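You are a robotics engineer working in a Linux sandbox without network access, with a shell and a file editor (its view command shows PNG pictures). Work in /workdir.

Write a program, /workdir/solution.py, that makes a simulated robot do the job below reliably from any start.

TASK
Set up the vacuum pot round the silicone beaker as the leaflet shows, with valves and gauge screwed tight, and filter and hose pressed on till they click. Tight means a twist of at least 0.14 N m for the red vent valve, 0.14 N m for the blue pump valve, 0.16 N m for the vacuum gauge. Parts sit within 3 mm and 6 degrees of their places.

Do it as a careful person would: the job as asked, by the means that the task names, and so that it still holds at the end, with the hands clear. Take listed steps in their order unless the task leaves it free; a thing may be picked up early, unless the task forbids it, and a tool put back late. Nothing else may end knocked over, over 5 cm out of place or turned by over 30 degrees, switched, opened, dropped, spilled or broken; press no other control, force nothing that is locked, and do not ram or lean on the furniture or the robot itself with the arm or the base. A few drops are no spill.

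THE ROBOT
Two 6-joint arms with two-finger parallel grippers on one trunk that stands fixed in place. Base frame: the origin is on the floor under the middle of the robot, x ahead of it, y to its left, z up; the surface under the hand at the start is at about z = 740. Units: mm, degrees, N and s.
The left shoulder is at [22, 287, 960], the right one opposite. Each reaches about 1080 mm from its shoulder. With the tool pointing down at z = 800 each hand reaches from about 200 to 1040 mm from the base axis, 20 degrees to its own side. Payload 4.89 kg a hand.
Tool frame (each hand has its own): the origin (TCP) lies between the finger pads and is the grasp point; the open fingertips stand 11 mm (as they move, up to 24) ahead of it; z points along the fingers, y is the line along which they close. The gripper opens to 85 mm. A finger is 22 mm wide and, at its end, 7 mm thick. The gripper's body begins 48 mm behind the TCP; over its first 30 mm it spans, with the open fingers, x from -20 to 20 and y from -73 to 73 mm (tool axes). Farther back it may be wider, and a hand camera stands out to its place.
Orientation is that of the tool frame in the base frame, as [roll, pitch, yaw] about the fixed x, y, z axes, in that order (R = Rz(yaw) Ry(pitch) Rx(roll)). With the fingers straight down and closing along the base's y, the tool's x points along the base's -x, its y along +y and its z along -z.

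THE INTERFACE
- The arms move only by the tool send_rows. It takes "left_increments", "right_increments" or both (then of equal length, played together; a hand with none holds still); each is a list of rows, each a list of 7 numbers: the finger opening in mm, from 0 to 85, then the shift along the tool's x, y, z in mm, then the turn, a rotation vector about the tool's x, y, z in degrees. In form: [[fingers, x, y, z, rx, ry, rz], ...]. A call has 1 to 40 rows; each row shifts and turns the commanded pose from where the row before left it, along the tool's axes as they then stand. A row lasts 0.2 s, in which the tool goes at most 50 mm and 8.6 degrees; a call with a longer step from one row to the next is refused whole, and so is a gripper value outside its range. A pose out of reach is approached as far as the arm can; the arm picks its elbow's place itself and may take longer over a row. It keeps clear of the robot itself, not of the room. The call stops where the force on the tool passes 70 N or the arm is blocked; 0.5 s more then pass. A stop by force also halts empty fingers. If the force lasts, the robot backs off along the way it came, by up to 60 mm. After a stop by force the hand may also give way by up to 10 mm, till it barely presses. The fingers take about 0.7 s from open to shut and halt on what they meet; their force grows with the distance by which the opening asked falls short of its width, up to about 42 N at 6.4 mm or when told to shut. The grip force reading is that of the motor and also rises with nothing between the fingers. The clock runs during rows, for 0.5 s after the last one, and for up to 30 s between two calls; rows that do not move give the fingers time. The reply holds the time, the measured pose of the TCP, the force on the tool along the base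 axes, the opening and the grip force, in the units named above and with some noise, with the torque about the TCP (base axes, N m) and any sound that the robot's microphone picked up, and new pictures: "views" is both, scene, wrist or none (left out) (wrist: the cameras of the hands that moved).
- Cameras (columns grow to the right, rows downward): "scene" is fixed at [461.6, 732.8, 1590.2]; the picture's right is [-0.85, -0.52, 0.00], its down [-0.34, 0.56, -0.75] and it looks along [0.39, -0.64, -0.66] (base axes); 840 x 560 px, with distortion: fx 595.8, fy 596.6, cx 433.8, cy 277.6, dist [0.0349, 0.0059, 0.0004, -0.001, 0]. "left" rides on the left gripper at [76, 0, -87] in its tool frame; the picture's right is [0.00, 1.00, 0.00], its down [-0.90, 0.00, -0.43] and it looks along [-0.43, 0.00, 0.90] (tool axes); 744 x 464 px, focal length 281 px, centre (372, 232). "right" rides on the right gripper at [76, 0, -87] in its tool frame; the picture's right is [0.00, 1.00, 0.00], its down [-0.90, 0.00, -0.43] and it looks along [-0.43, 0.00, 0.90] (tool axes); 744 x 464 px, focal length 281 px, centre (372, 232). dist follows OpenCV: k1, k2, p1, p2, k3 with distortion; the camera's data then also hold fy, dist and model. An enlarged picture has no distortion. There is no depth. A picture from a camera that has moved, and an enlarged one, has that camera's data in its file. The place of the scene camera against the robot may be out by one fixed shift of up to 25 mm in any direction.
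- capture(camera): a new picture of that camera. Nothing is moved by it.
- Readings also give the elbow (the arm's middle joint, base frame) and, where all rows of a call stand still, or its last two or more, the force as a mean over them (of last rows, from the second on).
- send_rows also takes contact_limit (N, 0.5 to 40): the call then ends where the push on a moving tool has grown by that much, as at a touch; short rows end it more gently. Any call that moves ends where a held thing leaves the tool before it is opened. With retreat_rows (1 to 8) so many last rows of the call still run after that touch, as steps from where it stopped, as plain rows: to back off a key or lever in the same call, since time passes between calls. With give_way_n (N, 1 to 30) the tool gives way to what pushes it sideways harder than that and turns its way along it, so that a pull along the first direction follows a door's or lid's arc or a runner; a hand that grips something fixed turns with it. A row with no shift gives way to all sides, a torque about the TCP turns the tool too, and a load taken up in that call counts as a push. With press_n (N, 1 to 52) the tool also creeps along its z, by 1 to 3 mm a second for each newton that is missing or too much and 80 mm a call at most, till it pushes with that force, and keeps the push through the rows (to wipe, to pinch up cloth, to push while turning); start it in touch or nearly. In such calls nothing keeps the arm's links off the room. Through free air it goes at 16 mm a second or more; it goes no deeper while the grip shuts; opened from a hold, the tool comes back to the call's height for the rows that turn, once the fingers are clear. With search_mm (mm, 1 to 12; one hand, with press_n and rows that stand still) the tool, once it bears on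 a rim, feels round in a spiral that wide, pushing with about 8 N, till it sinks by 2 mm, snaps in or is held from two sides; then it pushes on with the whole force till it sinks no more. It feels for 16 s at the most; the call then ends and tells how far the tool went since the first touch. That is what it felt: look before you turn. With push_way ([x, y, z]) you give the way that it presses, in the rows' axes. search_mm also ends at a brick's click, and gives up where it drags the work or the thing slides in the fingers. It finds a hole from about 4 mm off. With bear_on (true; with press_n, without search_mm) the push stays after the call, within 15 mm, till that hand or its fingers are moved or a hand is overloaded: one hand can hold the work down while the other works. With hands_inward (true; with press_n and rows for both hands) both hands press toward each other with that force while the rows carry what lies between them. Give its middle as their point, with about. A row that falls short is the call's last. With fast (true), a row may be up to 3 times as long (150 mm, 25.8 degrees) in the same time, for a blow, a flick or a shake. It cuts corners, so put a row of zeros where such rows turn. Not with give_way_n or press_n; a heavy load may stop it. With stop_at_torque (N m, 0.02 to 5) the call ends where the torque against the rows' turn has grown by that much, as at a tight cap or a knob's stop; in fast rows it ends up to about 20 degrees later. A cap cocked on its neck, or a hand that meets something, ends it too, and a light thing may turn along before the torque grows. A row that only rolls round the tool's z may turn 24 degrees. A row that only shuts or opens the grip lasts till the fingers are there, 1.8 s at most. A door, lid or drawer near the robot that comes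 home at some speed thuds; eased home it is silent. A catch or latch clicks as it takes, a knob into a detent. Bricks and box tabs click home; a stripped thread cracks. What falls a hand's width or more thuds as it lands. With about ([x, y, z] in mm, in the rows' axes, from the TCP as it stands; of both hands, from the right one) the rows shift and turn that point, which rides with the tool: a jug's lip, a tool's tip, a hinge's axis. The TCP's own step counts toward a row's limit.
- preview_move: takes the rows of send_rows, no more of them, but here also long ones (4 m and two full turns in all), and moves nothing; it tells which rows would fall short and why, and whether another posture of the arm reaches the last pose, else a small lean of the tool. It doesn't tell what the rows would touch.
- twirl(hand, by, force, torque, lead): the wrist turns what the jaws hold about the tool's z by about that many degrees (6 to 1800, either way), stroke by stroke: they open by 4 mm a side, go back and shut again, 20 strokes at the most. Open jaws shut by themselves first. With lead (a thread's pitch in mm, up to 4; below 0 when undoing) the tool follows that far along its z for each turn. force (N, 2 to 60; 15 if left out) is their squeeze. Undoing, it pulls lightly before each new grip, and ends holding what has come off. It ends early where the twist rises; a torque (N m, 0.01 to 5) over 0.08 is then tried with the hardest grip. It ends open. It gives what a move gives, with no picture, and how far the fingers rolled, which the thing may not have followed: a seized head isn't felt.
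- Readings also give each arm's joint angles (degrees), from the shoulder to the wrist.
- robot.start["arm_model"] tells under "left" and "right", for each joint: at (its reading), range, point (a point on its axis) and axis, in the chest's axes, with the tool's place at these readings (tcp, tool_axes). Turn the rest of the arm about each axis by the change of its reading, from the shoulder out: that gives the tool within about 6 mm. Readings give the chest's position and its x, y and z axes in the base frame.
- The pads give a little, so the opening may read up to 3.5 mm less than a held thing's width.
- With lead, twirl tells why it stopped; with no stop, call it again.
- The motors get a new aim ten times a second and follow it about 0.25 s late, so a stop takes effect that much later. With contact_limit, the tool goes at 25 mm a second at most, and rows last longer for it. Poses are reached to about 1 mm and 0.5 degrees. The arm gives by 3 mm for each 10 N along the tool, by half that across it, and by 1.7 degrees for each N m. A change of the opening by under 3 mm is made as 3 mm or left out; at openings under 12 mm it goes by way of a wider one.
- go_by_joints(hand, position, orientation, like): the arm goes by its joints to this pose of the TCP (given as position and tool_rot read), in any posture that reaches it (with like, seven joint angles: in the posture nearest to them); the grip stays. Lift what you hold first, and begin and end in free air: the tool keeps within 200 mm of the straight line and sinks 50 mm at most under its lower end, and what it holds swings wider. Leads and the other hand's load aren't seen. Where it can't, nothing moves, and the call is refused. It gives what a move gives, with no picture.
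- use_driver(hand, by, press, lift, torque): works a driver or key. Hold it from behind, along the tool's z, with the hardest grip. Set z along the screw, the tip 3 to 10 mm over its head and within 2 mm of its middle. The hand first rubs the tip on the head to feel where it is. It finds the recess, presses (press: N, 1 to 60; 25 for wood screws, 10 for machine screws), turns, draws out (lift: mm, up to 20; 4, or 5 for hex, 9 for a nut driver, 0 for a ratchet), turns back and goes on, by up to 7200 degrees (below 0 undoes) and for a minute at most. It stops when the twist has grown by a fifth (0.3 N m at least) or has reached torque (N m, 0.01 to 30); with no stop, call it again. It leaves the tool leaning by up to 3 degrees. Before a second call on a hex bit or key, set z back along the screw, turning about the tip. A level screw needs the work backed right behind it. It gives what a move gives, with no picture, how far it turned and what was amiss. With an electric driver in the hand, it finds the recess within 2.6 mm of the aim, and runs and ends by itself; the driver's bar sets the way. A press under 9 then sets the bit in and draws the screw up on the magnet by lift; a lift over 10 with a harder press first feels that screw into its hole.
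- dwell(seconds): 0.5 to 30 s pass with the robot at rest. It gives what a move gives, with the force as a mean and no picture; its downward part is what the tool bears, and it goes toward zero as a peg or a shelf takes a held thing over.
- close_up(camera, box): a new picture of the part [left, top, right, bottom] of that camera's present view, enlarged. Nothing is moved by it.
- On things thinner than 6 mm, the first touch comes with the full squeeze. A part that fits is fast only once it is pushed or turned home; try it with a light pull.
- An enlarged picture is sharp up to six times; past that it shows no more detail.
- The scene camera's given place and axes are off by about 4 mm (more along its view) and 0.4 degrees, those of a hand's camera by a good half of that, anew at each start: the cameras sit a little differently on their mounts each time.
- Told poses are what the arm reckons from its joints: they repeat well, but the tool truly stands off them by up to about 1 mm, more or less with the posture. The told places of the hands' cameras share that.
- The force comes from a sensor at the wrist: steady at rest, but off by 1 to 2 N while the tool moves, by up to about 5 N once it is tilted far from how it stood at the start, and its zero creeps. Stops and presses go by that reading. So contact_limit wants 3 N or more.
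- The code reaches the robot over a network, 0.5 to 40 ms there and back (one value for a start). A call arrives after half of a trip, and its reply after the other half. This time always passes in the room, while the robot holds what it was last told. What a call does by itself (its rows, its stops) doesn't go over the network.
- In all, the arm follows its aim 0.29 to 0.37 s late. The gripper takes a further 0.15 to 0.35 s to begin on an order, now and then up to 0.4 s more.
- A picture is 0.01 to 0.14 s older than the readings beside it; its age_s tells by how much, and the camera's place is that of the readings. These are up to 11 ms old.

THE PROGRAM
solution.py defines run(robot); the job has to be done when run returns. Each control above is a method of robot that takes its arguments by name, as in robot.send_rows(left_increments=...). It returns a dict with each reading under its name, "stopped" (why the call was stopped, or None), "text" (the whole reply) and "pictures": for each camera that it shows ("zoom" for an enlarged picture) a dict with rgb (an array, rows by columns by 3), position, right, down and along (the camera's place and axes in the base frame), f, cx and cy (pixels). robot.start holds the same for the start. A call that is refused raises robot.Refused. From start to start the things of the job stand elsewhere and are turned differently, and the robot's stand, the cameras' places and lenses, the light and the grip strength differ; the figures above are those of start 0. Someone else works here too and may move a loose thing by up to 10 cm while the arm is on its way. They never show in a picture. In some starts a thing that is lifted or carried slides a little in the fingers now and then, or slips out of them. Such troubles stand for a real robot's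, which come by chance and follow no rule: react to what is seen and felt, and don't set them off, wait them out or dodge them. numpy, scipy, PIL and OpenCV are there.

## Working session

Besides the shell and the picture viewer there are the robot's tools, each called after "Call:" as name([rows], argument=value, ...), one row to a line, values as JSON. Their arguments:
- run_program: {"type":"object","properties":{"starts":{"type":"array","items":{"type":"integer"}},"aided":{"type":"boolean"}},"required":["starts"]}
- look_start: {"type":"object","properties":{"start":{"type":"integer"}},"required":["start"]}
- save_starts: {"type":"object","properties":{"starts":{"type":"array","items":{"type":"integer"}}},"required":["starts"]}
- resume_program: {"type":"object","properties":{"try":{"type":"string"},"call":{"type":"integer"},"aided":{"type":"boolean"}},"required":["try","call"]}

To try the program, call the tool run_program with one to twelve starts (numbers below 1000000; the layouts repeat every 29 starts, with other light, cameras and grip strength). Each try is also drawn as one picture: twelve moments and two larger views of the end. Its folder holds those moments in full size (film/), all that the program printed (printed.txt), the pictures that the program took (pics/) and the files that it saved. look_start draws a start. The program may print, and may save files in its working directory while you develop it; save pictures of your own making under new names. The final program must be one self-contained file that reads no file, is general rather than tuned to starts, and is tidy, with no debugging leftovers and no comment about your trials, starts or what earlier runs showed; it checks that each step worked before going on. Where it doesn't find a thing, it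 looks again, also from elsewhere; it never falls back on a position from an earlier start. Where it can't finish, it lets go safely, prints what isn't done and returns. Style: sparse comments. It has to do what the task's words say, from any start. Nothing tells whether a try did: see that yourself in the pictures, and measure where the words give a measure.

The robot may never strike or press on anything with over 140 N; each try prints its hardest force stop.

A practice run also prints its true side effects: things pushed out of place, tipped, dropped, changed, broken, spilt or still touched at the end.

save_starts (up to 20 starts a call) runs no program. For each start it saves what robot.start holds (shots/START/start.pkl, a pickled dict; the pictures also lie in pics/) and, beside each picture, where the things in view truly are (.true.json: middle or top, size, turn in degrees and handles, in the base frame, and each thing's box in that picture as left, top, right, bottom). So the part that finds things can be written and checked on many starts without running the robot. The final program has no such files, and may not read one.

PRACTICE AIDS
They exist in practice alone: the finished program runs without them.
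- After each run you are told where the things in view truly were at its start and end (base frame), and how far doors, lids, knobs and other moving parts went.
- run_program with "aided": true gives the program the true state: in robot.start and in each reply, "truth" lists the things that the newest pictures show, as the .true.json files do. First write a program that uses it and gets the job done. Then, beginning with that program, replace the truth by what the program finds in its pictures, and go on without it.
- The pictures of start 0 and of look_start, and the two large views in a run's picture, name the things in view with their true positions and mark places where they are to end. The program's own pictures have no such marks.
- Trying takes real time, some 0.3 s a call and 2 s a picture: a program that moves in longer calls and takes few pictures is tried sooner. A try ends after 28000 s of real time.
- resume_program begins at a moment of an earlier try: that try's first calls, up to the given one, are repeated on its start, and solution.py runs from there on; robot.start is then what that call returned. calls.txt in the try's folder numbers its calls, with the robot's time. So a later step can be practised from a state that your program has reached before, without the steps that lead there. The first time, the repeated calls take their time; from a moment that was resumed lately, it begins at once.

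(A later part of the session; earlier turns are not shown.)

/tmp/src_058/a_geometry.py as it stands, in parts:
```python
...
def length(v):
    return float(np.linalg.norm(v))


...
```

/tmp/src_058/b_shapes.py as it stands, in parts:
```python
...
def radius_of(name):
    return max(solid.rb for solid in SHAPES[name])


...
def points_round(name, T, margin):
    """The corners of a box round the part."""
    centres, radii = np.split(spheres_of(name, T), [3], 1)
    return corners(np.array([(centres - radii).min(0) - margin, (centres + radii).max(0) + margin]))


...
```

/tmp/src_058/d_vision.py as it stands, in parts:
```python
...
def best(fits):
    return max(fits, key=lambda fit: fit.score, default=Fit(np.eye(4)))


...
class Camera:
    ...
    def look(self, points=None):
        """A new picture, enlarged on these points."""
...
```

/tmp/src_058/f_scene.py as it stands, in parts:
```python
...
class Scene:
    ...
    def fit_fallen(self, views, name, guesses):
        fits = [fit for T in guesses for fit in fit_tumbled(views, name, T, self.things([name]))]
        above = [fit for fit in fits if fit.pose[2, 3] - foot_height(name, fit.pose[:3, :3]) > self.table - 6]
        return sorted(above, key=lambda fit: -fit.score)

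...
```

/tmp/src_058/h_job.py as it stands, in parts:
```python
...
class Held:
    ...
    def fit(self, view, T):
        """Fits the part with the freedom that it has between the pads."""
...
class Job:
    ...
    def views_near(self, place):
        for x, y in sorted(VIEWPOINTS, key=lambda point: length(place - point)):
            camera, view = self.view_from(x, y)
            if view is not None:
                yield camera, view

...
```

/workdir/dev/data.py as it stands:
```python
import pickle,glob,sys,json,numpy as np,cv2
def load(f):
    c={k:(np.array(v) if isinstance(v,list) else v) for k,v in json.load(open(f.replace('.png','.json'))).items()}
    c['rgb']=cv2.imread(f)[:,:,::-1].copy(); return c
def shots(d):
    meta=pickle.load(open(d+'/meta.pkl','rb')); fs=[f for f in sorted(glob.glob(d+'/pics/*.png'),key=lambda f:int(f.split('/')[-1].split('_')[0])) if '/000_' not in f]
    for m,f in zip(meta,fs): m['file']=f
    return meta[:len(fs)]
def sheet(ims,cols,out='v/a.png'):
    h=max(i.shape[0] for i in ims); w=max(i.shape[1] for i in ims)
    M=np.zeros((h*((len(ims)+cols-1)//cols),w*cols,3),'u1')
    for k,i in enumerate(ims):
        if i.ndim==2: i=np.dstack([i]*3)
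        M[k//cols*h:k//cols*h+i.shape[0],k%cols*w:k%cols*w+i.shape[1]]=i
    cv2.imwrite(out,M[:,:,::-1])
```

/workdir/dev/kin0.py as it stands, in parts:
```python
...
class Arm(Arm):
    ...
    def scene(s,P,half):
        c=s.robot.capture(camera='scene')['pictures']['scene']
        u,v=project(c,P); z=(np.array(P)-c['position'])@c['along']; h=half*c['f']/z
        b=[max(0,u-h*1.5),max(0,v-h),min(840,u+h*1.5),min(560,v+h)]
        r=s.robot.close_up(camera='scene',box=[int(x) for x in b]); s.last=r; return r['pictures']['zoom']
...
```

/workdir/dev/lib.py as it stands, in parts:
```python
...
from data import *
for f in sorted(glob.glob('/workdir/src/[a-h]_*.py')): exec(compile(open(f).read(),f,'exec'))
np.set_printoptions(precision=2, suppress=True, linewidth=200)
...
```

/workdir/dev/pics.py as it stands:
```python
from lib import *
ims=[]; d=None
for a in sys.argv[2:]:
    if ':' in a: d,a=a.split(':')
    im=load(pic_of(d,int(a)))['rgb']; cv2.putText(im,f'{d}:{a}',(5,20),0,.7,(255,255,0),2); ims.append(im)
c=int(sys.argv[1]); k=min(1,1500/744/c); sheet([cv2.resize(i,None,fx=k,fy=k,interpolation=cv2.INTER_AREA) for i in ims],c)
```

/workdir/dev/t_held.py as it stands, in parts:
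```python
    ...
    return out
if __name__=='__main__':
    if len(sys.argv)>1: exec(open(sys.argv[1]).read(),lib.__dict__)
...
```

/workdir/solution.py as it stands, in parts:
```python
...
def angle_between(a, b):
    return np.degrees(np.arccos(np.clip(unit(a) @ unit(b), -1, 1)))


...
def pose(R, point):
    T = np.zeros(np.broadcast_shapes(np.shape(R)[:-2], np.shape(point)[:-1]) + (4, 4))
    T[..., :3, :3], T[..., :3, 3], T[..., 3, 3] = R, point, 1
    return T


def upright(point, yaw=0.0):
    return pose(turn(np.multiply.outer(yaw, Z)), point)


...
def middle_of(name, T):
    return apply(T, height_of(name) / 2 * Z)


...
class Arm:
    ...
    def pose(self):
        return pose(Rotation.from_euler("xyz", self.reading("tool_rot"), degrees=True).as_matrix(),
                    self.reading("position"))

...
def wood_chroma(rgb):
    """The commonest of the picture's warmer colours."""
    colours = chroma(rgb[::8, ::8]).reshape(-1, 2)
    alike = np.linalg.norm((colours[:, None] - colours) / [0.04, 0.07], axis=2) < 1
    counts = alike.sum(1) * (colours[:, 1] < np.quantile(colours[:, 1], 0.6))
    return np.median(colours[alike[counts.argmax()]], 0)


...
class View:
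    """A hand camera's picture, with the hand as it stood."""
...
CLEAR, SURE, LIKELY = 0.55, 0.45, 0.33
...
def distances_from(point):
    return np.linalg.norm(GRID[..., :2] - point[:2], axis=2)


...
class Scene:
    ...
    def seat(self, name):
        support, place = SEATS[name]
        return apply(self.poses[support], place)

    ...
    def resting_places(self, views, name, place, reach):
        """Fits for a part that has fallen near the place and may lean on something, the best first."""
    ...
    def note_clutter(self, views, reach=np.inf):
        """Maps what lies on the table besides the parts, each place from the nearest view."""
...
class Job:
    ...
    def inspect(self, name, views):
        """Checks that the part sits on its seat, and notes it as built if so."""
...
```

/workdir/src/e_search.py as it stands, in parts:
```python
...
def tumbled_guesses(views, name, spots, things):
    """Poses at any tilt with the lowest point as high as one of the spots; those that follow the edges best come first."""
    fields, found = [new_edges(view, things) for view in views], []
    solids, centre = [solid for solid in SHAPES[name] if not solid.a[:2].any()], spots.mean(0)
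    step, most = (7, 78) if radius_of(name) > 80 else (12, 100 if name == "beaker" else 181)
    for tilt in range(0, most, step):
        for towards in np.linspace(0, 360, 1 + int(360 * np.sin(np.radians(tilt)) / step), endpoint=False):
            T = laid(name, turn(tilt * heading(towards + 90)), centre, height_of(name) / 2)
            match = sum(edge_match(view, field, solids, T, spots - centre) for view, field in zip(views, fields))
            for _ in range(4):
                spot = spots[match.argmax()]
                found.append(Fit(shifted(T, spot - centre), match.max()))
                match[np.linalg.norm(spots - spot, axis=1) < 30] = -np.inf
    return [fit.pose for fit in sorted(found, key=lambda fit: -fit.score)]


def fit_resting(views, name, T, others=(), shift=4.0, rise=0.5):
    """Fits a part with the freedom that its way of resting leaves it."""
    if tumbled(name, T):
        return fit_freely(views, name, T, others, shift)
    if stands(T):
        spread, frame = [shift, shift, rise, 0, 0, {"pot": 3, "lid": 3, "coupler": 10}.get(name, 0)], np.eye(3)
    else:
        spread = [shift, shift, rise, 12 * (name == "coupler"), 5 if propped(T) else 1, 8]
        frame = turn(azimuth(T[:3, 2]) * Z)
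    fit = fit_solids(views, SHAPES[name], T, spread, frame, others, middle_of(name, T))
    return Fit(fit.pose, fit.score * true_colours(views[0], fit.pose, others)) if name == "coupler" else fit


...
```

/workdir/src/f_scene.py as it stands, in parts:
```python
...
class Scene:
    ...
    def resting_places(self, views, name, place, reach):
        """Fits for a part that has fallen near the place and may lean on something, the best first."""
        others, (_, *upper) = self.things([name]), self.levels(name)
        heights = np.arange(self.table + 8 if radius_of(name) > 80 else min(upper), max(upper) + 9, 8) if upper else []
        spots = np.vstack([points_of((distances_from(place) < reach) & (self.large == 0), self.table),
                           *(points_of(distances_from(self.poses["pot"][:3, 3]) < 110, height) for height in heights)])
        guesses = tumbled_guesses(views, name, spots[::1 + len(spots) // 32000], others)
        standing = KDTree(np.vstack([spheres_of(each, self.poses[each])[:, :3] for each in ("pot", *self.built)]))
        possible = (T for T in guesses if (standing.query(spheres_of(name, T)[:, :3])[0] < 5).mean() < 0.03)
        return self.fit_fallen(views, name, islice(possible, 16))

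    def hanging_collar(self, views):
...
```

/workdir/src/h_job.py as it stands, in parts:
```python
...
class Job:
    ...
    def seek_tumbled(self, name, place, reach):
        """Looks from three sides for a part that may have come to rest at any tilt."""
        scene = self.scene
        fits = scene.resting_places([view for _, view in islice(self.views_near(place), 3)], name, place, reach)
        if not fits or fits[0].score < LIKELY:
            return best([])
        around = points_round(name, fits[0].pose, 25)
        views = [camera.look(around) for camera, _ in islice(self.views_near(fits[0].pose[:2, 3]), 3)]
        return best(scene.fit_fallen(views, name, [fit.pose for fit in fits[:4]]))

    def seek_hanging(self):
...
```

```bash
cd /workdir && awk '$2>530 && $2<800 && $4=="close_up"{printf "%s(%s) ", $1,$2}' runs/059_start1055/calls.txt; echo; L=$(awk '$2>560 && $2<720 && $4=="close_up"{print $1}' runs/059_start1055/calls.txt | head -20 | tr '\n' ' '); rm -f v/a.png; export OMP_NUM_THREADS=1; python dev/pics.py 4 059_start1055:$L; ls v/a.png
```

```text
298(539.7) 301(546.0) 306(552.4) 309(554.7) 312(557.6) 315(590.3) 316(590.3) 321(597.9) 322(597.9) 327(607.3) 328(607.3) 331(616.0) 334(618.4) 337(621.3) 340(655.5) 341(655.6) 346(663.0) 347(663.0) 352(672.4) 353(672.4) 356(677.6) 357(677.7) 358(677.9) 361(680.3) 362(680.4) 363(680.5) 364(680.7) 367(683.7) 368(683.8) 369(684.0) 370(684.1) 371(684.2) 376(691.2) 377(691.3) 378(691.4) 383(700.8) 384(700.9) 385(701.0) 386(701.2) 387(701.3) 388(701.6) 393(710.4) 394(710.6) 395(710.8) 398(713.5) 399(713.6) 402(716.2) 405(718.9) 410(725.5) 415(738.0) 416(738.2) 417(738.4) 418(738.6) 419(738.8) 422(741.6) 427(749.3) 430(751.6) 435(781.5) 436(781.6) 441(789.1) 442(789.1) 445(791.4) 446(791.5) Traceback (most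 recent call last):
  File "/workdir/dev/pics.py", line 5, in <module>
    im=load(pic_of(d,int(a)))['rgb']; cv2.putText(im,f'{d}:{a}',(5,20),0,.7,(255,255,0),2); ims.append(im)
            ~~~~~~^^^^^^^^^^
  File "/workdir/dev/lib.py", line 56, in pic_of
    cs=[m['call'] for m in pickle.load(open(run_dir(d)+'/views.pkl','rb'))]
                                       ~~~~^^^^^^^^^^^^^^^^^^^^^^^^^^^^^^
FileNotFoundError: [Errno 2] No such file or directory: '/workdir/runs/059_start1055/views.pkl'
ls: cannot access 'v/a.png': No such file or directory
```

View /workdir/v/a.png

```text
The path /workdir/v/a.png does not exist. Please provide a valid path.
```

```bash
cd /workdir && cat > /tmp/p.py <<'EOF'
import sys,cv2,numpy as np
d=sys.argv[1]; ims=[]
for c in sys.argv[2:]:
    im=cv2.imread(f'runs/{d}/pics/{int(c):03d}_zoom.png'); k=min(372/im.shape[1],232/im.shape[0]); im=cv2.resize(im,None,fx=k,fy=k,interpolation=cv2.INTER_AREA)
    o=np.zeros((232,372,3),'u1'); o[:im.shape[0],:im.shape[1]]=im; cv2.putText(o,c,(5,20),0,.7,(0,255,255),2); ims.append(o)
while len(ims)%4: ims.append(ims[0]*0)
cv2.imwrite('v/a.png',np.vstack([np.hstack(ims[i:i+4]) for i in range(0,len(ims),4)]))
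EOF
python /tmp/p.py 059_start1055 298 301 306 309 312 315 316 321 327 331 334 337 340 346 352 356 357 393 394 395 398 399 402 405 410 415 416 417; cat runs/059_start1055/pics/309_zoom.json | tr -d '\n ' | cut -c1-700; echo; sed -n 600,632p solution.py; sed -n 704,766p solution.py; sed -n 780,808p solution.py; sed -n 1251,1252p solution.py;  sed -n '/    def fit_fallen/,/^$/p;/^def fit_freely/,/^$/p;/^def tumbled(/,/^$/p;/^def stands/,/^$/p' solution.py; grep -n "^LIKELY" solution.py
```

```text
class View:
    """A hand camera's picture, with the hand as it stood."""

    def __init__(self, picture, tool, opening, mount_error, tint):
        self.rgb = np.asarray(picture["rgb"], np.float32)
        self.tool, self.opening, self.tint, self.blurred = tool, opening, tint, {}
        correction = tool @ mount_error @ np.linalg.inv(tool)
        self.eye = apply(correction, np.asarray(picture["position"], float))
        self.axes = np.array([picture["right"], picture["down"], picture["along"]]) @ correction[:3, :3].T
        self.focal, self.centre = picture["f"], np.array([picture["cx"], picture["cy"]]) - 0.5
        self.size = np.array(self.rgb.shape[1::-1])

    def depth(self, points):
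        return np.maximum((points - self.eye) @ self.axes[2], 1.0)

    def project(self, points):
        return self.centre + self.focal * ((points - self.eye) @ self.axes[:2].T) / self.depth(points)[..., None]

    def colours(self, pixels, blur=0.5):
        level = round(np.log(blur) / np.log(1.4))
        if level not in self.blurred:
            self.blurred[level] = cv2.GaussianBlur(self.rgb, (0, 0), 1.4 ** level)
        u, v = np.moveaxis(np.float32(pixels).clip(-10, 1e4), -1, 0)
        return cv2.remap(self.blurred[level], u, v, cv2.INTER_LINEAR, borderMode=cv2.BORDER_REPLICATE)

    def hand_mask(self):
        mask = np.zeros(self.rgb.shape[:2], np.uint8)
        for box, side in product(corners(hand_boxes(self.opening)[:5] + [[-1] * 3, [1] * 3]), (1, -1)):
            pixels = self.project(apply(self.tool, box * [1, side, 1])).clip(-2e4, 2e4)
            cv2.fillConvexPoly(mask, cv2.convexHull(np.int32(pixels)), 1)
        return mask

    def sees(self, points, things=(), hand=True):


def fit_edges(views, edges_of, T, pivot, spread, frame=np.eye(3)):
    """Moves a part onto the pictures' edges; spread: its freedom along and about the frame's axes."""
    spread = np.asarray(spread, float)
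    total, rng = np.zeros(6), np.random.default_rng(0)
    pixel = min(float(view.depth(pivot)) / view.focal for view in views)

    def moved():
        return shifted(about(pivot, frame @ (total * spread)[3:]) @ T, frame @ (total * spread)[:3])

    for stage in range(5):
        centre, slopes, edges = pivot + frame @ (total * spread)[:3], [], []
        for view in views:
            points, normals, paints = edges_of(view, moved())
            if len(points):
                moves = [0 * points + axis for axis in frame.T] + [np.radians(np.cross(axis, points - centre)) for axis in frame.T]
                across = [((view.project(points + 0.1 * move) - view.project(points)) * normals).sum(1) for move in moves]
                slopes.append(10 * np.transpose(across) * spread * view.depth(points)[:, None] / view.focal)
                edges.append((view, points, normals, paints))
        if sum(map(len, slopes)) < 25:
            return Fit(T)
        slope, finest = np.vstack(slopes), max(0.1, 0.4 * pixel)
        widest = max(finest, 0.11 * abs(slope).max())
        step = (widest, np.sqrt(widest * finest), finest, finest, max(0.3, 0.6 * pixel))[stage]
        strength = np.vstack([edge_strengths(*edge, step) for edge in edges])
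        if stage == 4:
            return Fit(moved(), float(strength[:, 19:22].max(1).mean()) * min(1, len(strength) / 80))
        total += search_shift(strength, slope / step, total, rng) if stage < 2 else refine_shift(strength, slope / step, total, step)


def search_shift(strength, slope, total, rng):
    rows, change = np.arange(len(slope)), np.zeros(6)
    width = np.minimum(1.0, (10 if total.any() else 20) / (abs(slope).max(0) + 1e-9))
    for _ in range(6):
        trials = change + width * rng.standard_normal((400, 6))
        at = (trials @ slope.T + 20).clip(0, 39.999)
        low = at.astype(int)
        quality = (strength[rows, low] * (1 + low - at) + strength[rows, low + 1] * (at - low)).mean(1)
        elite = trials[np.argsort(0.01 * ((trials + total) ** 2).sum(1) - quality)[:12]]
        change, width = elite[0], 0.5 * width + 0.25 * elite.std(0)
    return change


def refine_shift(strength, slope, total, step):
    rows, change = np.arange(len(slope)), np.zeros(6)
    for window in (4.0, 3.0, 2.0, 2.0):
        pull = np.exp(-0.5 * ((np.arange(41) - 20 - (slope @ change)[:, None]) / window) ** 2)
        peak = (strength * pull)[:, 1:-1].argmax(1) + 1
        for _ in range(2):
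            peak = (peak + strength[rows[:, None], peak[:, None] + [-1, 0, 1]].argmax(1) - 1).clip(1, 39)
        before, top, after = (strength[rows, peak + k] for k in (-1, 0, 1))
        found = peak - 20 + ((after - before) / (4 * top - 2 * before - 2 * after).clip(1e-6)).clip(-1, 1)
        weight = (top * step / 0.6) ** 2 / (1 + ((found - slope @ change) / window) ** 2) ** 2
        change = np.linalg.solve((slope.T * weight) @ slope + np.eye(6), (slope.T * weight) @ found - total)
    return change


def fit_solids(views, solids, T, spread, frame=np.eye(3), others=(), pivot=None):
    pivot = apply(T, np.mean([solid.b for solid in solids], 0)) if pivot is None else pivot
    return fit_edges(views, lambda view, at: outline(view, solids, at, others), T, pivot, spread, frame)


    return points, normals, np.full(len(points), "")


class Camera:
    def __init__(self, arm):
        self.arm, self.mount_error, self.tint, self.calibrated = arm, np.eye(4), None, False
        self.first = arm.robot.start["pictures"][arm.name], arm.pose

    def look(self, points=None):
        """A new picture, enlarged on these points."""
        first = View(*self.first, 0, self.mount_error, None)
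        corner, size = np.zeros(2), first.size
        if points is not None:
            pixels = first.project(apply(first.tool @ np.linalg.inv(self.arm.pose), points)).clip(0, size)
            size = size * np.clip(((np.ptp(pixels, axis=0) + 16) / size).max(), 1 / 6, 1)
            corner = ((pixels.min(0) + pixels.max(0) - size) / 2).clip(0, first.size - size)
        reply = self.arm.robot.close_up(camera=self.arm.name, box=[int(v) for v in (*corner, *(corner + size))])
        return View(reply["pictures"]["zoom"], self.arm.pose, self.arm.width, self.mount_error, self.tint)

    def calibrate(self):
        """Takes the table's tint and the camera's place on the hand; the open hand has to look down on the table."""
        self.tint = wood_chroma(self.look().rgb[20:300, 210:530])
        pads = corners(hand_boxes(self.arm.width)[0] + [[-3] * 3, [3] * 3])
        view = self.look(apply(self.arm.pose, np.vstack([pads, pads * [1, -1, 1]])))
        fit = best(fit_edges([view], pad_edges, shifted(view.tool, start), view.eye + start, [5, 5, 5, 0.3, 0.3, 0.3])
                   for start in 2.5 * np.array(list(product((-1, 1), repeat=3))))
        if fit.score > 0.45:
            self.mount_error, self.calibrated = np.linalg.inv(fit.pose) @ view.tool, True


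    def hanging_collar(self, views):
def stands(T):
    return T[2, 2] > 0.9999

def tumbled(name, T):
    return name not in LYING and not stands(T)

def fit_freely(views, name, T, others, shift=4.0):
    swing = np.degrees(shift / radius_of(name))
    spread = [shift, shift, shift, swing, swing, swing * (name == "lid")]
    return fit_solids(views, SHAPES[name], T, spread, T[:3, :3], others, middle_of(name, T))

    def fit_fallen(self, views, name, guesses):
        fits = [fit for T in guesses for fit in fit_tumbled(views, name, T, self.things([name]))]
        above = [fit for fit in fits if fit.pose[2, 3] - foot_height(name, fit.pose[:3, :3]) > self.table - 6]
        return sorted(above, key=lambda fit: -fit.score)
[ WARN:0@0.008] global loadsave.cpp:275 findDecoder imread_('runs/059_start1055/pics/298_zoom.png'): can't open/read file: check file path/integrity
Traceback (most recent call last):
  File "/tmp/p.py", line 4, in <module>
    im=cv2.imread(f'runs/{d}/pics/{int(c):03d}_zoom.png'); k=min(372/im.shape[1],232/im.shape[0]); im=cv2.resize(im,None,fx=k,fy=k,interpolation=cv2.INTER_AREA)
                                                                     ^^^^^^^^
AttributeError: 'NoneType' object has no attribute 'shape'
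cat: runs/059_start1055/pics/309_zoom.json: No such file or directory
```

View /workdir/v/a.png

```text
The path /workdir/v/a.png does not exist. Please provide a valid path.
```

```bash
cd /workdir && sed -n 52,70p dev/lib.py; cat > /tmp/p.py <<'EOF'
import sys,cv2,numpy as np,glob,os
def pic(d,c):
    calls=[int(l.split()[0]) for l in open(f'runs/{d}/calls.txt') if 'close_up' in l]
    fs=sorted(glob.glob(f'runs/{d}/pics/*_zoom.png'),key=lambda f:int(os.path.basename(f).split('_')[0]))
    return fs[calls.index(int(c))]
if __name__=='__main__':
    d=sys.argv[1]; ims=[]
    for c in sys.argv[2:]:
        im=cv2.imread(pic(d,c)); k=min(372/im.shape[1],232/im.shape[0]); im=cv2.resize(im,None,fx=k,fy=k,interpolation=cv2.INTER_AREA)
        o=np.zeros((232,372,3),'u1'); o[:im.shape[0],:im.shape[1]]=im; cv2.putText(o,c,(5,20),0,.7,(0,255,255),2); ims.append(o)
    while len(ims)%4: ims.append(ims[0]*0)
    cv2.imwrite('v/a.png',np.vstack([np.hstack(ims[i:i+4]) for i in range(0,len(ims),4)]))
EOF
python /tmp/p.py 059_start1055 298 301 306 309 312 315 316 321 327 331 334 337 340 346 352 356 357 393 394 395 398 399 402 405 410 415 416 417; cat runs/059_start1055/pics/1000_zoom.json | tr -d '\n ' | cut -c1-700; grep -n "LIKELY," solution.py | head -2
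```

```text
        s.n+=1; v=s.v; k=744/232; p=(v.project(points)+.5).clip(0,[744,464]); x0,y0=((p.min(0)-8).clip(0)*k).astype(int); x1,y1=((p.max(0)+8)*k).astype(int)
        c=dict(v.pic); c.update(rgb=v.big[y0:y1,x0:x1],f=c['f']*k,cx=c['cx']*k-x0,cy=c['cy']*k-y0); return View(c,*v.args)
def run_dir(s): return sorted(glob.glob('/workdir/runs/*_start%s'%s))[-1] if '_' not in str(s) else glob.glob('/workdir/runs/%s*'%s)[0]
def pic_of(d,call):
    cs=[m['call'] for m in pickle.load(open(run_dir(d)+'/views.pkl','rb'))]
    return sorted(glob.glob(run_dir(d)+'/pics/*_zoom.png'),key=lambda f:int(f.split('/')[-1].split('_')[0]))[cs.index(call)-len(cs)]
def view_of(d,call):
    m=[m for m in pickle.load(open(run_dir(d)+'/views.pkl','rb')) if m['call']==call][0]
    return View(load(pic_of(d,call)),m['tool'],m['opening'],m['err'],m['tint'])
{"position":[651.0,110.2,1291.4],"right":[-1.0,-0.0015,-0.001],"down":[-0.0015,0.9999,0.0087],"along":[0.001,0.0087,-0.9999],"f":280.9,"cx":372.0,"cy":232.0,"age_s":0.026}
1219:                if fit.score > max(LIKELY, self.scores.get(name, 0)):
```

View /workdir/v/a.png

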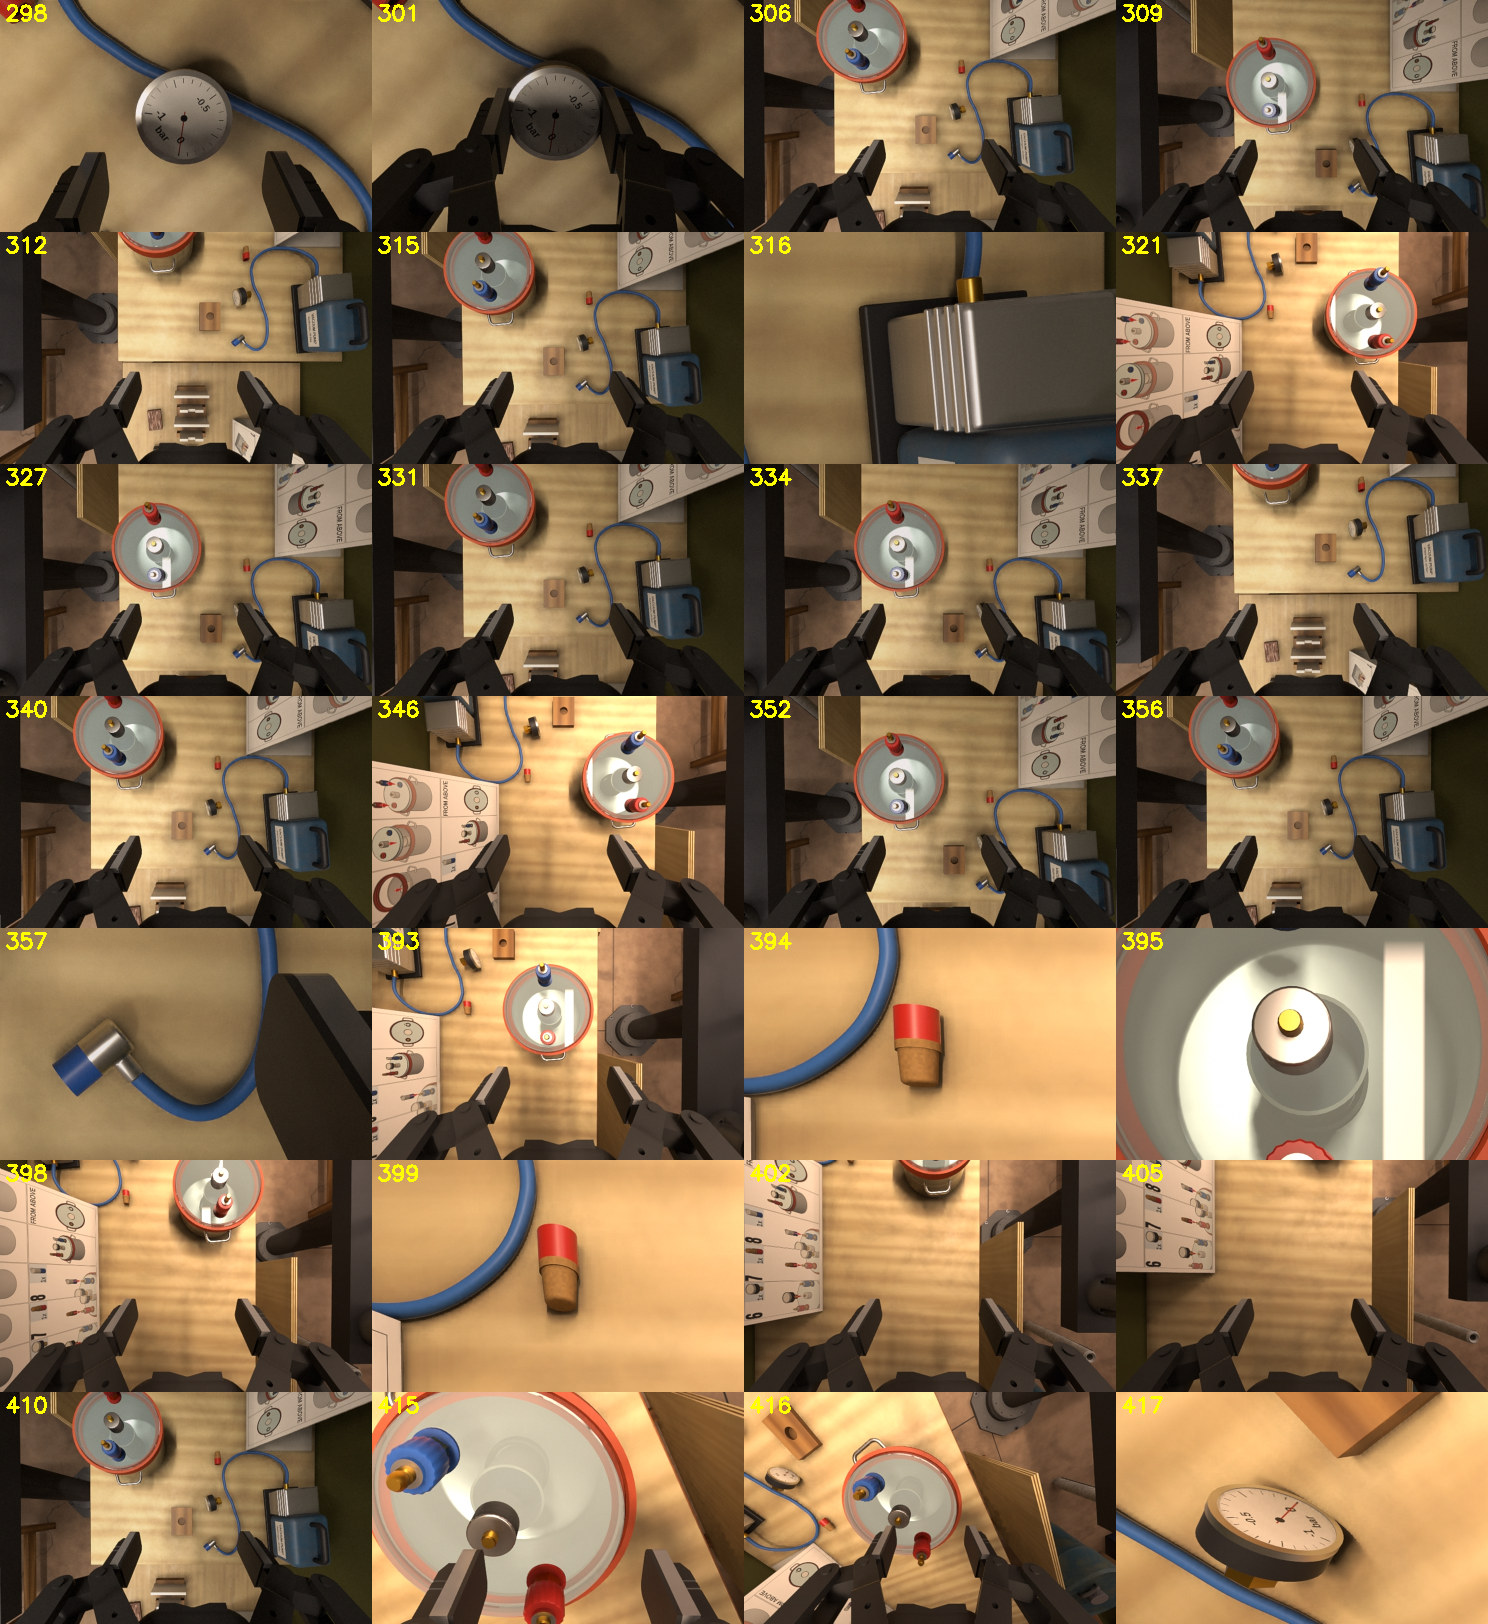

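```bash
cd /workdir && cat > /tmp/g.py <<'EOF'
import sys; sys.path[:0]=['/workdir/dev','/tmp']
from lib import *
from p import pic
d='059_start1055'
def V(c,tint=None):
    p=load(pic(d,c))
    C=np.eye(4); C[:3,:3]=np.array([p['right'],p['down'],p['along']]).T; C[:3,3]=p['position']
    M=np.eye(4); M[:3,:3]=np.array([[0,1,0],[-.9026,0,-.4305],[-.4305,0,.9026]]).T; M[:3,3]=[76,0,-87]
    return View(p,C@np.linalg.inv(M),85,np.eye(4),tint)
tint=wood_chroma(V(312).rgb[20:300,210:530])
views=[V(c,tint) for c in (306,309,312)]
import inspect
sc=Scene() if len(inspect.signature(Scene).parameters)==0 else None
sc.table=877.5
for n,T in dict(pot=upright(np.array([670,39,877.5]),95),).items(): sc.poses[n]=T; sc.scores[n]=.8
for n in ('beaker','gasket','lid','red valve','blue valve'):
    sc.poses[n]=upright(sc.seat(n),-86 if n=='lid' else 0); sc.scores[n]=.8; sc.built.append(n)
print({n:T[:3,3] for n,T in sc.poses.items()}, LIKELY,SURE,CLEAR)
sc.last_places['gauge']=np.array([933,-110.])
print(sc.note_clutter(views,300))
print('large at gauge', sc.large[distances_from(np.array([895,-116.]))<25].mean(), 'at pump', sc.large[distances_from(np.array([1030,-120.]))<25].mean())
for reach in (170,450):
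    t=time.time(); fits=sc.resting_places(views,'gauge',np.array([933,-110.]),reach); print(reach,time.time()-t)
    for f in fits[:14]: print('  %.2f'%f.score, middle_of('gauge',f.pose), 'tilt %.0f'%angle_between(f.pose[:3,2],Z))
EOF
OMP_NUM_THREADS=1 python /tmp/g.py; sed -n '/    def views_near/,/^$/p;/    def note_clutter/,/^$/p;/^def split_clutter/,/^$/p;/    def forget/,/^$/p;/    def put_on/,/^$/p' solution.py; sed -n 1108,1119p solution.py
```

```text
{'pot': array([670. ,  39. , 877.5]), 'beaker': array([670. ,  39. , 885.5]), 'gasket': array([670. ,  39. , 972.5]), 'lid': array([670. ,  39. , 983.5]), 'red valve': array([ 665.81,   98.85, 1001.1 ]), 'blue valve': array([ 674.19,  -20.85, 1001.1 ])} 0.33 0.45 0.55
None
large at gauge 0.0 at pump 0.0
170 27.31949758529663
  0.59 [1070.92  -97.23  894.1 ] tilt 55
  0.57 [1073.31 -103.13  891.53] tilt 54
  0.57 [1073.92 -109.35  892.73] tilt 54
  0.56 [1070.42 -122.75  897.44] tilt 49
  0.55 [1074.53 -108.46  896.38] tilt 65
  0.54 [1074.81 -108.59  895.71] tilt 64
  0.53 [1082.92 -105.13  904.6 ] tilt 85
  0.52 [1061.82 -128.65  891.64] tilt 0
  0.49 [1058.33 -112.46  904.3 ] tilt 77
  0.48 [1062.63 -110.34  898.77] tilt 76
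  0.45 [1085.09 -114.08  902.78] tilt 85
  0.43 [1056.62 -113.16  900.65] tilt 100
  0.42 [1056.83 -109.19  900.07] tilt 96
  0.42 [1054.46  -98.64  908.5 ] tilt 119
450 36.4860737323761
  0.59 [1070.92  -97.23  894.1 ] tilt 55
  0.54 [1074.66 -108.73  895.62] tilt 64
  0.53 [1082.92 -105.13  904.6 ] tilt 85
  0.53 [1073.56 -108.51  896.59] tilt 68
  0.51 [1082.34 -105.78  904.66] tilt 90
  0.50 [1083.14 -107.37  903.73] tilt 90
  0.49 [1058.33 -112.46  904.3 ] tilt 77
  0.48 [1062.63 -110.34  898.77] tilt 76
  0.48 [1081.75 -111.16  906.88] tilt 85
  0.48 [1062.68 -110.37  898.75] tilt 76
  0.45 [1058.23 -113.19  899.5 ] tilt 90
  0.45 [1082.6  -113.64  906.3 ] tilt 86
  0.42 [1056.83 -109.19  900.07] tilt 96
  0.38 [768.13  13.13 904.22] tilt 84
    def forget(self, name):
        self.last_places[name] = self.poses.pop(name)[:2, 3]
        del self.scores[name]

    def note_clutter(self, views, reach=np.inf):
        """Maps what lies on the table besides the parts, each place from the nearest view."""
        nearest = np.full(GRID.shape[:2], reach)
        for view in views:
            seen, wood = top_view(view, self.table, self.things())
            distance = np.where(seen, distances_from(view.eye), np.inf)
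            self.busy = np.where(distance < nearest, ~wood, self.busy)
            self.blue = np.where(distance < nearest, paint_map(view, "blue", self.table) > 0.5, self.blue)
            nearest = np.minimum(distance, nearest)
        for name, T in self.poses.items():
            self.busy &= distances_from(middle_of(name, T)) > radius_of(name)
        self.large, low = large_and_small(self.busy)
        self.tall = walls_round(self.large, self.table, self.poses["pot"][0, 3])
        wide = cv2.morphologyEx(np.uint8(low), cv2.MORPH_OPEN, disc(10)) > 0
        self.low = np.vstack([points_of(low, self.table + 8), points_of(wide, self.table + 19)])
        self.hose = points_of(low & self.blue, self.table + 8)

    def views_near(self, place):
        for x, y in sorted(VIEWPOINTS, key=lambda point: length(place - point)):
            camera, view = self.view_from(x, y)
            if view is not None:
                yield camera, view

    def put_on(self, name):
        """Takes the part from the table and leaves it on its seat."""
        scene = self.scene
        if name not in scene.poses:
            self.seek(name)
            if name in PUSH_FITS and stands(scene.poses[name]) and length(scene.poses[name][:3, 3] - scene.seat(name)) < 7:
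                self.clicked[name] = False
                return scene.built.append(name)
        if scene.doubt is not None:
            self.review(scene.doubt)
            scene.doubt = None
        if name == "coupler":
            self.look_at_coupler()
        plan = self.planner.bring(name)
        self.take(name, plan)
        if not plan.final:
            self.put_down(plan.goal)
            self.planner.failed.pop()
            raise Moved(f"the {name} now lies where it is easier to take")
        self.set_on(name, self.hand_over(plan) if plan.second else plan.goal)
        arm, held = self.held.arm, self.held
        if name in PUSH_FITS:
            for depth in (11, 16, 21):  # the arm gives
                self.push(PUSH_FORCE, depth)
            if not arm.clicked:  # let go under load, it could spring off
                arm.line(pose(arm.aim[:3, :3], arm.pose[:3, 3] + 1.5 * Z), 2)
        scene.note(name, Fit(upright(scene.seat(name) + LANDINGS[name].rest * Z, azimuth(held.pose[:3, 0])), SURE))
        scene.built.append(name)
        self.let_go(arm, held.hold.opening)
        self.clicked[name] = arm.clicked
        if name not in (*TWISTS, *PUSH_FITS):
            self.look_over(arm, name)



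def large_and_small(busy):
    """Splits a map of what isn't bare table into its large and its small things."""
    busy = cv2.morphologyEx(np.uint8(busy), cv2.MORPH_OPEN, disc(2))
    large, medium = (cv2.morphologyEx(cv2.morphologyEx(busy, cv2.MORPH_CLOSE, disc(gaps)), cv2.MORPH_OPEN, disc(size))
                     for gaps, size in ((6, 36), (14, 26)))
    large |= medium & cv2.dilate(large, disc(80))
    return large, busy > cv2.dilate(large, disc(8))


def walls_round(large, table, behind):
```

```bash
cd /workdir && cat > /tmp/e1.py <<'EOF'
import glob
def rep(old,new):
    n=0
    for f in sorted(glob.glob('/workdir/src/[a-h]_*.py')):
        s=open(f).read()
        if old in s:
            assert s.count(old)==1
            open(f,'w').write(s.replace(old,new)); n+=1
    assert n==1,(n,old)
if __name__=='__main__':
  rep("""            for _ in range(4):
                spot = spots[match.argmax()]
""","""            for _ in range(4 if radius_of(name) > 80 else 10):
                spot = spots[match.argmax()]
""")
  rep("""def fit_resting(views, name, T, others=(), shift=4.0, rise=0.5):
""",'''def spread_out(name, poses, most):
    """The first few of the poses at each place."""
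    places = []
    for T in poses:
        if sum(length(middle_of(name, T) - place) < 2.5 * radius_of(name) for place in places) < most:
            places.append(middle_of(name, T))
            yield T


def fit_resting(views, name, T, others=(), shift=4.0, rise=0.5):
''')
  rep("""        return self.fit_fallen(views, name, islice(possible, 16))
""","""        return self.fit_fallen(views, name, islice(spread_out(name, possible, 16 if radius_of(name) > 80 else 4), 24))
""")
  rep("""        if not fits or fits[0].score < LIKELY:
            return best([])
        around = points_round(name, fits[0].pose, 25)
        views = [camera.look(around) for camera, _ in islice(self.views_near(fits[0].pose[:2, 3]), 3)]
        return best(scene.fit_fallen(views, name, [fit.pose for fit in fits[:4]]))
""","""        found, likely = best([]), [fit.pose for fit in fits if fit.score > LIKELY]
        for T in islice(spread_out(name, likely, 1), 3):
            views = [camera.look(points_round(name, T, 25)) for camera, _ in islice(self.views_near(T[:2, 3]), 3)]
            there = [fit.pose for fit in fits if length(middle_of(name, fit.pose) - middle_of(name, T)) < 2.5 * radius_of(name)]
            found = best([found, *scene.fit_fallen(views, name, there[:4])])
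            if found.score > (SURE + CLEAR) / 2:
                break
        return found
""")
EOF
python /tmp/e1.py; cat >> /tmp/g.py <<'EOF'
    likely=[f.pose for f in fits if f.score>LIKELY]
    for T in islice(spread_out('gauge',likely,1),4):
        there=[f.pose for f in fits if length(middle_of('gauge',f.pose)-middle_of('gauge',T))<2.5*23.5]
        m=middle_of('gauge',T)
        vs=[V(c,tint) for c in ((316,322,328) if m[0]>1000 else (417,306,312))]
        b=best(sc.fit_fallen(vs,'gauge',there[:4])); print('   place',m,'close %.2f'%b.score, middle_of('gauge',b.pose) if b.score else '', angle_between(b.pose[:3,2],Z) if b.score else '')
EOF
sed -i 's/fits\[:14\]/fits[:20]/' /tmp/g.py; OMP_NUM_THREADS=1 python /tmp/g.py
```

```text
{'pot': array([670. ,  39. , 877.5]), 'beaker': array([670. ,  39. , 885.5]), 'gasket': array([670. ,  39. , 972.5]), 'lid': array([670. ,  39. , 983.5]), 'red valve': array([ 665.81,   98.85, 1001.1 ]), 'blue valve': array([ 674.19,  -20.85, 1001.1 ])} 0.33 0.45 0.55
None
large at gauge 0.0 at pump 0.0
170 37.128633975982666
  0.67 [ 899.28 -117.82  895.97] tilt 91
  0.55 [1074.53 -108.46  896.38] tilt 65
  0.53 [1082.92 -105.13  904.6 ] tilt 85
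  0.49 [1058.33 -112.46  904.3 ] tilt 77
  0.48 [1062.63 -110.34  898.77] tilt 76
  0.45 [1077.72 -185.88  899.25] tilt 91
  0.41 [1058.14 -172.43  906.47] tilt 110
  0.41 [ 933.31 -232.52  904.36] tilt 52
  0.41 [ 925.66 -239.81  894.76] tilt 0
  0.37 [942.85 -38.74 899.68] tilt 105
  0.37 [1078.49  -31.78  896.57] tilt 50
  0.36 [1079.3   -34.46  898.24] tilt 59
  0.35 [906.17 -62.94 903.1 ] tilt 65
  0.34 [1027.21 -171.03  898.48] tilt 60
  0.34 [1027.27 -171.49  898.44] tilt 60
  0.34 [922.31   4.   900.95] tilt 157
  0.32 [919.19   0.36 901.88] tilt 138
  0.32 [1069.16  -39.69  898.76] tilt 38
  0.30 [901.65 -48.6  899.2 ] tilt 74
  0.29 [1079.94  -30.56  893.44] tilt 42
   place [ 899.28 -117.82  895.97] close 0.66 [ 898.24 -118.27  900.94] 90.09330080328976
   place [1074.53 -108.46  896.38] close 0.40 [1051.96 -112.1   907.04] 63.873669630973346
   place [1077.72 -185.88  899.25] close 0.35 [1061.2  -171.86  908.27] 119.22976468710876
   place [ 933.31 -232.52  904.36] close 0.39 [ 933.42 -232.68  904.35] 51.69098223922029
450 43.448554039001465
  0.49 [1058.33 -112.46  904.3 ] tilt 77
  0.48 [1062.63 -110.34  898.77] tilt 76
  0.46 [1078.23 -178.46  897.46] tilt 90
  0.45 [1077.8  -184.01  898.83] tilt 90
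  0.45 [1077.35 -185.71  899.81] tilt 91
  0.45 [1082.6  -113.64  906.3 ] tilt 86
  0.43 [1082.05 -219.15  896.77] tilt 90
  0.42 [ 934.47 -233.39  900.22] tilt 45
  0.38 [768.13  13.13 904.22] tilt 84
  0.37 [1081.53  -35.96  896.  ] tilt 58
  0.36 [1068.03 -115.85  900.21] tilt 61
  0.34 [1026.83 -167.8   898.64] tilt 60
  0.34 [1070.49  -37.93  897.61] tilt 39
  0.32 [1025.13 -127.45  895.34] tilt 60
  0.31 [786.39  40.05 903.18] tilt 102
  0.31 [1059.73  -59.12  898.85] tilt 0
  0.31 [901.33 -59.51 904.51] tilt 74
  0.31 [902.82 -45.89 895.02] tilt 75
  0.30 [787.21 -12.39 899.79] tilt 75
  0.28 [1069.27  -37.01  897.29] tilt 37
   place [1058.33 -112.46  904.3 ] close 0.40 [1051.96 -112.1   907.04] 63.873669630973346
   place [1078.23 -178.46  897.46] close 0.33 [1078.45 -177.11  896.6 ] 87.77455912692679
   place [ 934.47 -233.39  900.22] close 0.40 [ 934.25 -233.16  900.19] 44.93075049063026
   place [768.13  13.13 904.22] close 0.39 [768.21  13.32 904.04] 84.00832459150213
```

```bash
cd /workdir && awk '$2>900 && $2<1130{printf "%s(%s,%s) ", $1,$2,substr($4,1,1)}' runs/059_start1048/calls.txt; L=$(awk '$2>940 && $2<1130 && $4=="close_up"{print $1}' runs/059_start1048/calls.txt | head -28 | tr '\n' ' '); python /tmp/p.py 059_start1048 $L; sed -n '/    def set_on/,/^$/p;/    def push(/,/^$/p;/    def let_go/,/^$/p;/    def centre_lid/,/^$/p' solution.py
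```

```text
419(900.8,s) 420(900.9,c) 421(901.1,c) 422(901.1,c) 423(901.4,c) 424(907.3,s) 425(908.5,s) 426(908.5,c) 427(908.7,c) 428(912.8,s) 429(914.4,s) 430(914.4,c) 431(916.2,s) 432(925.0,s) 433(929.4,s) 434(930.5,s) 435(934.7,s) 436(935.8,s) 437(935.8,c) 438(935.9,c) 439(940.1,s) 440(941.2,s) 441(942.2,c) 442(944.5,s) 443(945.6,s) 444(949.8,s) 445(951.0,s) 446(951.0,c) 447(951.0,c) 448(955.2,s) 449(956.3,s) 450(957.3,c) 451(959.0,s) 452(961.4,s) 453(962.5,s) 454(962.6,c) 455(964.6,s) 456(966.1,s) 457(967.9,s) 458(971.2,s) 459(972.1,s) 460(974.8,s) 461(975.7,s) 462(981.9,s) 463(982.8,s) 464(987.8,s) 465(988.7,s) 466(992.9,s) 467(993.8,s) 468(995.2,s) 469(996.9,s) 470(998.0,s) 471(1001.8,s) 472(1002.9,s) 473(1003.0,c) 474(1004.5,s) 475(1012.3,s) 476(1014.6,s) 477(1016.5,s) 478(1017.6,s) 479(1017.6,c) 480(1020.6,s) 481(1021.8,s) 482(1024.7,s) 483(1025.8,s) 484(1025.9,c) 485(1027.5,s) 486(1028.6,s) 487(1028.6,c) 488(1034.1,s) 489(1035.3,s) 490(1038.2,s) 491(1039.4,s) 492(1039.4,c) 493(1039.6,c) 494(1043.1,c) 495(1043.8,c) 496(1047.0,c) 497(1047.3,c) 498(1053.1,s) 499(1054.2,s) 500(1057.1,s) 501(1058.2,s) 502(1058.3,c) 503(1058.5,c) 504(1062.3,c) 505(1066.5,c) 506(1069.4,c) 507(1069.7,c) 508(1072.5,c) 509(1072.9,c) 510(1073.1,c) 511(1073.4,c) 512(1076.2,c) 513(1079.1,c) 514(1082.1,s) 515(1083.2,s) 516(1087.1,s) 517(1089.2,s) 518(1089.3,c) 519(1089.5,c) 520(1090.2,c) 521(1090.8,c) 522(1091.3,c) 523(1091.6,c) 524(1091.9,c) 525(1094.7,c) 526(1095.2,c) 527(1095.6,c) 528(1095.9,c) 529(1098.8,c) 530(1099.1,c) 531(1103.6,s) 532(1104.7,s) 533(1104.8,c) 534(1104.9,c) 535(1105.1,c) 536(1108.1,c) 537(1108.5,c) 538(1108.8,c) 539(1109.1,c) 540(1112.0,c) 541(1116.0,s) 542(1117.1,s) 543(1117.1,c) 544(1120.1,s) 545(1121.2,s) 546(1124.0,s) 547(1125.2,s) 548(1125.2,c) 549(1126.9,s) 550(1128.1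,s) 551(1128.1,c)     def let_go(self, arm, opening, standoff=STANDOFF):
        arm.grip(min(85.0, max(opening, arm.width + 6)) if arm.opening < arm.width - 1 else opening)
        arm.load, self.held = NO_SPHERES, None
        arm.line(backed(arm.aim, standoff), 12)
        arm.settle()

    def set_on(self, name, goal):
        """Lowers the held part onto its seat, feeling round if it misses."""
        landing, goal = LANDINGS[name], self.hover(name, goal)
        sight = azimuth(goal[:3, 3] - apply(self.held.arm.pose, CAMERA_PLACE))
        along, across, missed = heading(sight), heading(sight + 90), landing.missed
        if landing.beside:
            missed = self.touch(shifted(goal, landing.beside * across), missed + 9, 6)
        if missed < -4:
            self.scene.stack_lost = True
            raise Trouble(f"there is nothing under the {name}")
        below = landing.missed - landing.rest + 5 - missed
        for i, j in sorted(product(range(-4, 5), repeat=2), key=lambda step: np.hypot(step[0] + 0.1, 1.8 * step[1]))[:27]:
            if self.touch(shifted(goal, landing.spacing * (i * along + j * across)), missed + 4, below) < missed - landing.sink:
                if name not in PUSH_FITS or self.push(PROBE_FORCE, 2) < missed - 7:
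                    return
                self.held.arm.line(shifted(self.held.arm.pose, 10 * Z), 3)
                self.see_held(self.look_at_held())
        raise Trouble(f"the {name} doesn't go on")

    def push(self, force, depth):
        """Pushes the held part down its nipple, which leads it sideways; tells its height over its seat."""
        held, arm, seat = self.held, self.held.arm, self.scene.seat(self.held.name)[2]
        home = arm.pose[2, 3] - (held.pose[2, 3] - seat)
        if not arm.clicked:
            arm.line(pose(arm.aim[:3, :3], np.r_[arm.pose[:2, 3], arm.aim[2, 3]]))
        if not arm.clicked:
            arm.bear_down(min(home - depth, arm.aim[2, 3] - 1), force)
        return held.pose[2, 3] - seat

    def centre_lid(self):
        """Screwing shifts the lid within its play; eases it back, with the gauge for a knob."""
        scene, hold = self.scene, STANDING_HOLDS["gauge"]
        for _ in range(2):
            *shift, yaw = self.lid_error()
            if length(shift) < 1.9 and abs(yaw) < 3.5:
                return
            arm, tools = self.planner.stroke("gauge", hold.from_above, hold.opening, [3])
            arm.opening = hold.opening
            self.go(arm, backed(shifted(tools[1], scene.poses["gauge"][:3, 3]), SHORT_STANDOFF))
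            self.check_support("filter", [self.cameras[arm].look()])
            foot = scene.poses["gauge"][:3, 3]
            self.reach(arm, shifted(tools[1], foot))
            move = shifted(about(foot, -yaw * Z), -0.85 * np.r_[shift, 0])
            if abs(arm.grip(0) - hold.width) < 3:
                stops = [arm.aim, shifted(arm.aim, 2.5 * Z), shifted(move @ arm.aim, 2.5 * Z), move @ arm.aim]
                arm.play(np.concatenate([between(A, B, 0.8, 1) for A, B in zip(stops, stops[1:])]))
                scene.note("lid", Fit(move @ scene.poses["lid"], SURE))
            self.let_go(arm, hold.opening, SHORT_STANDOFF)
```

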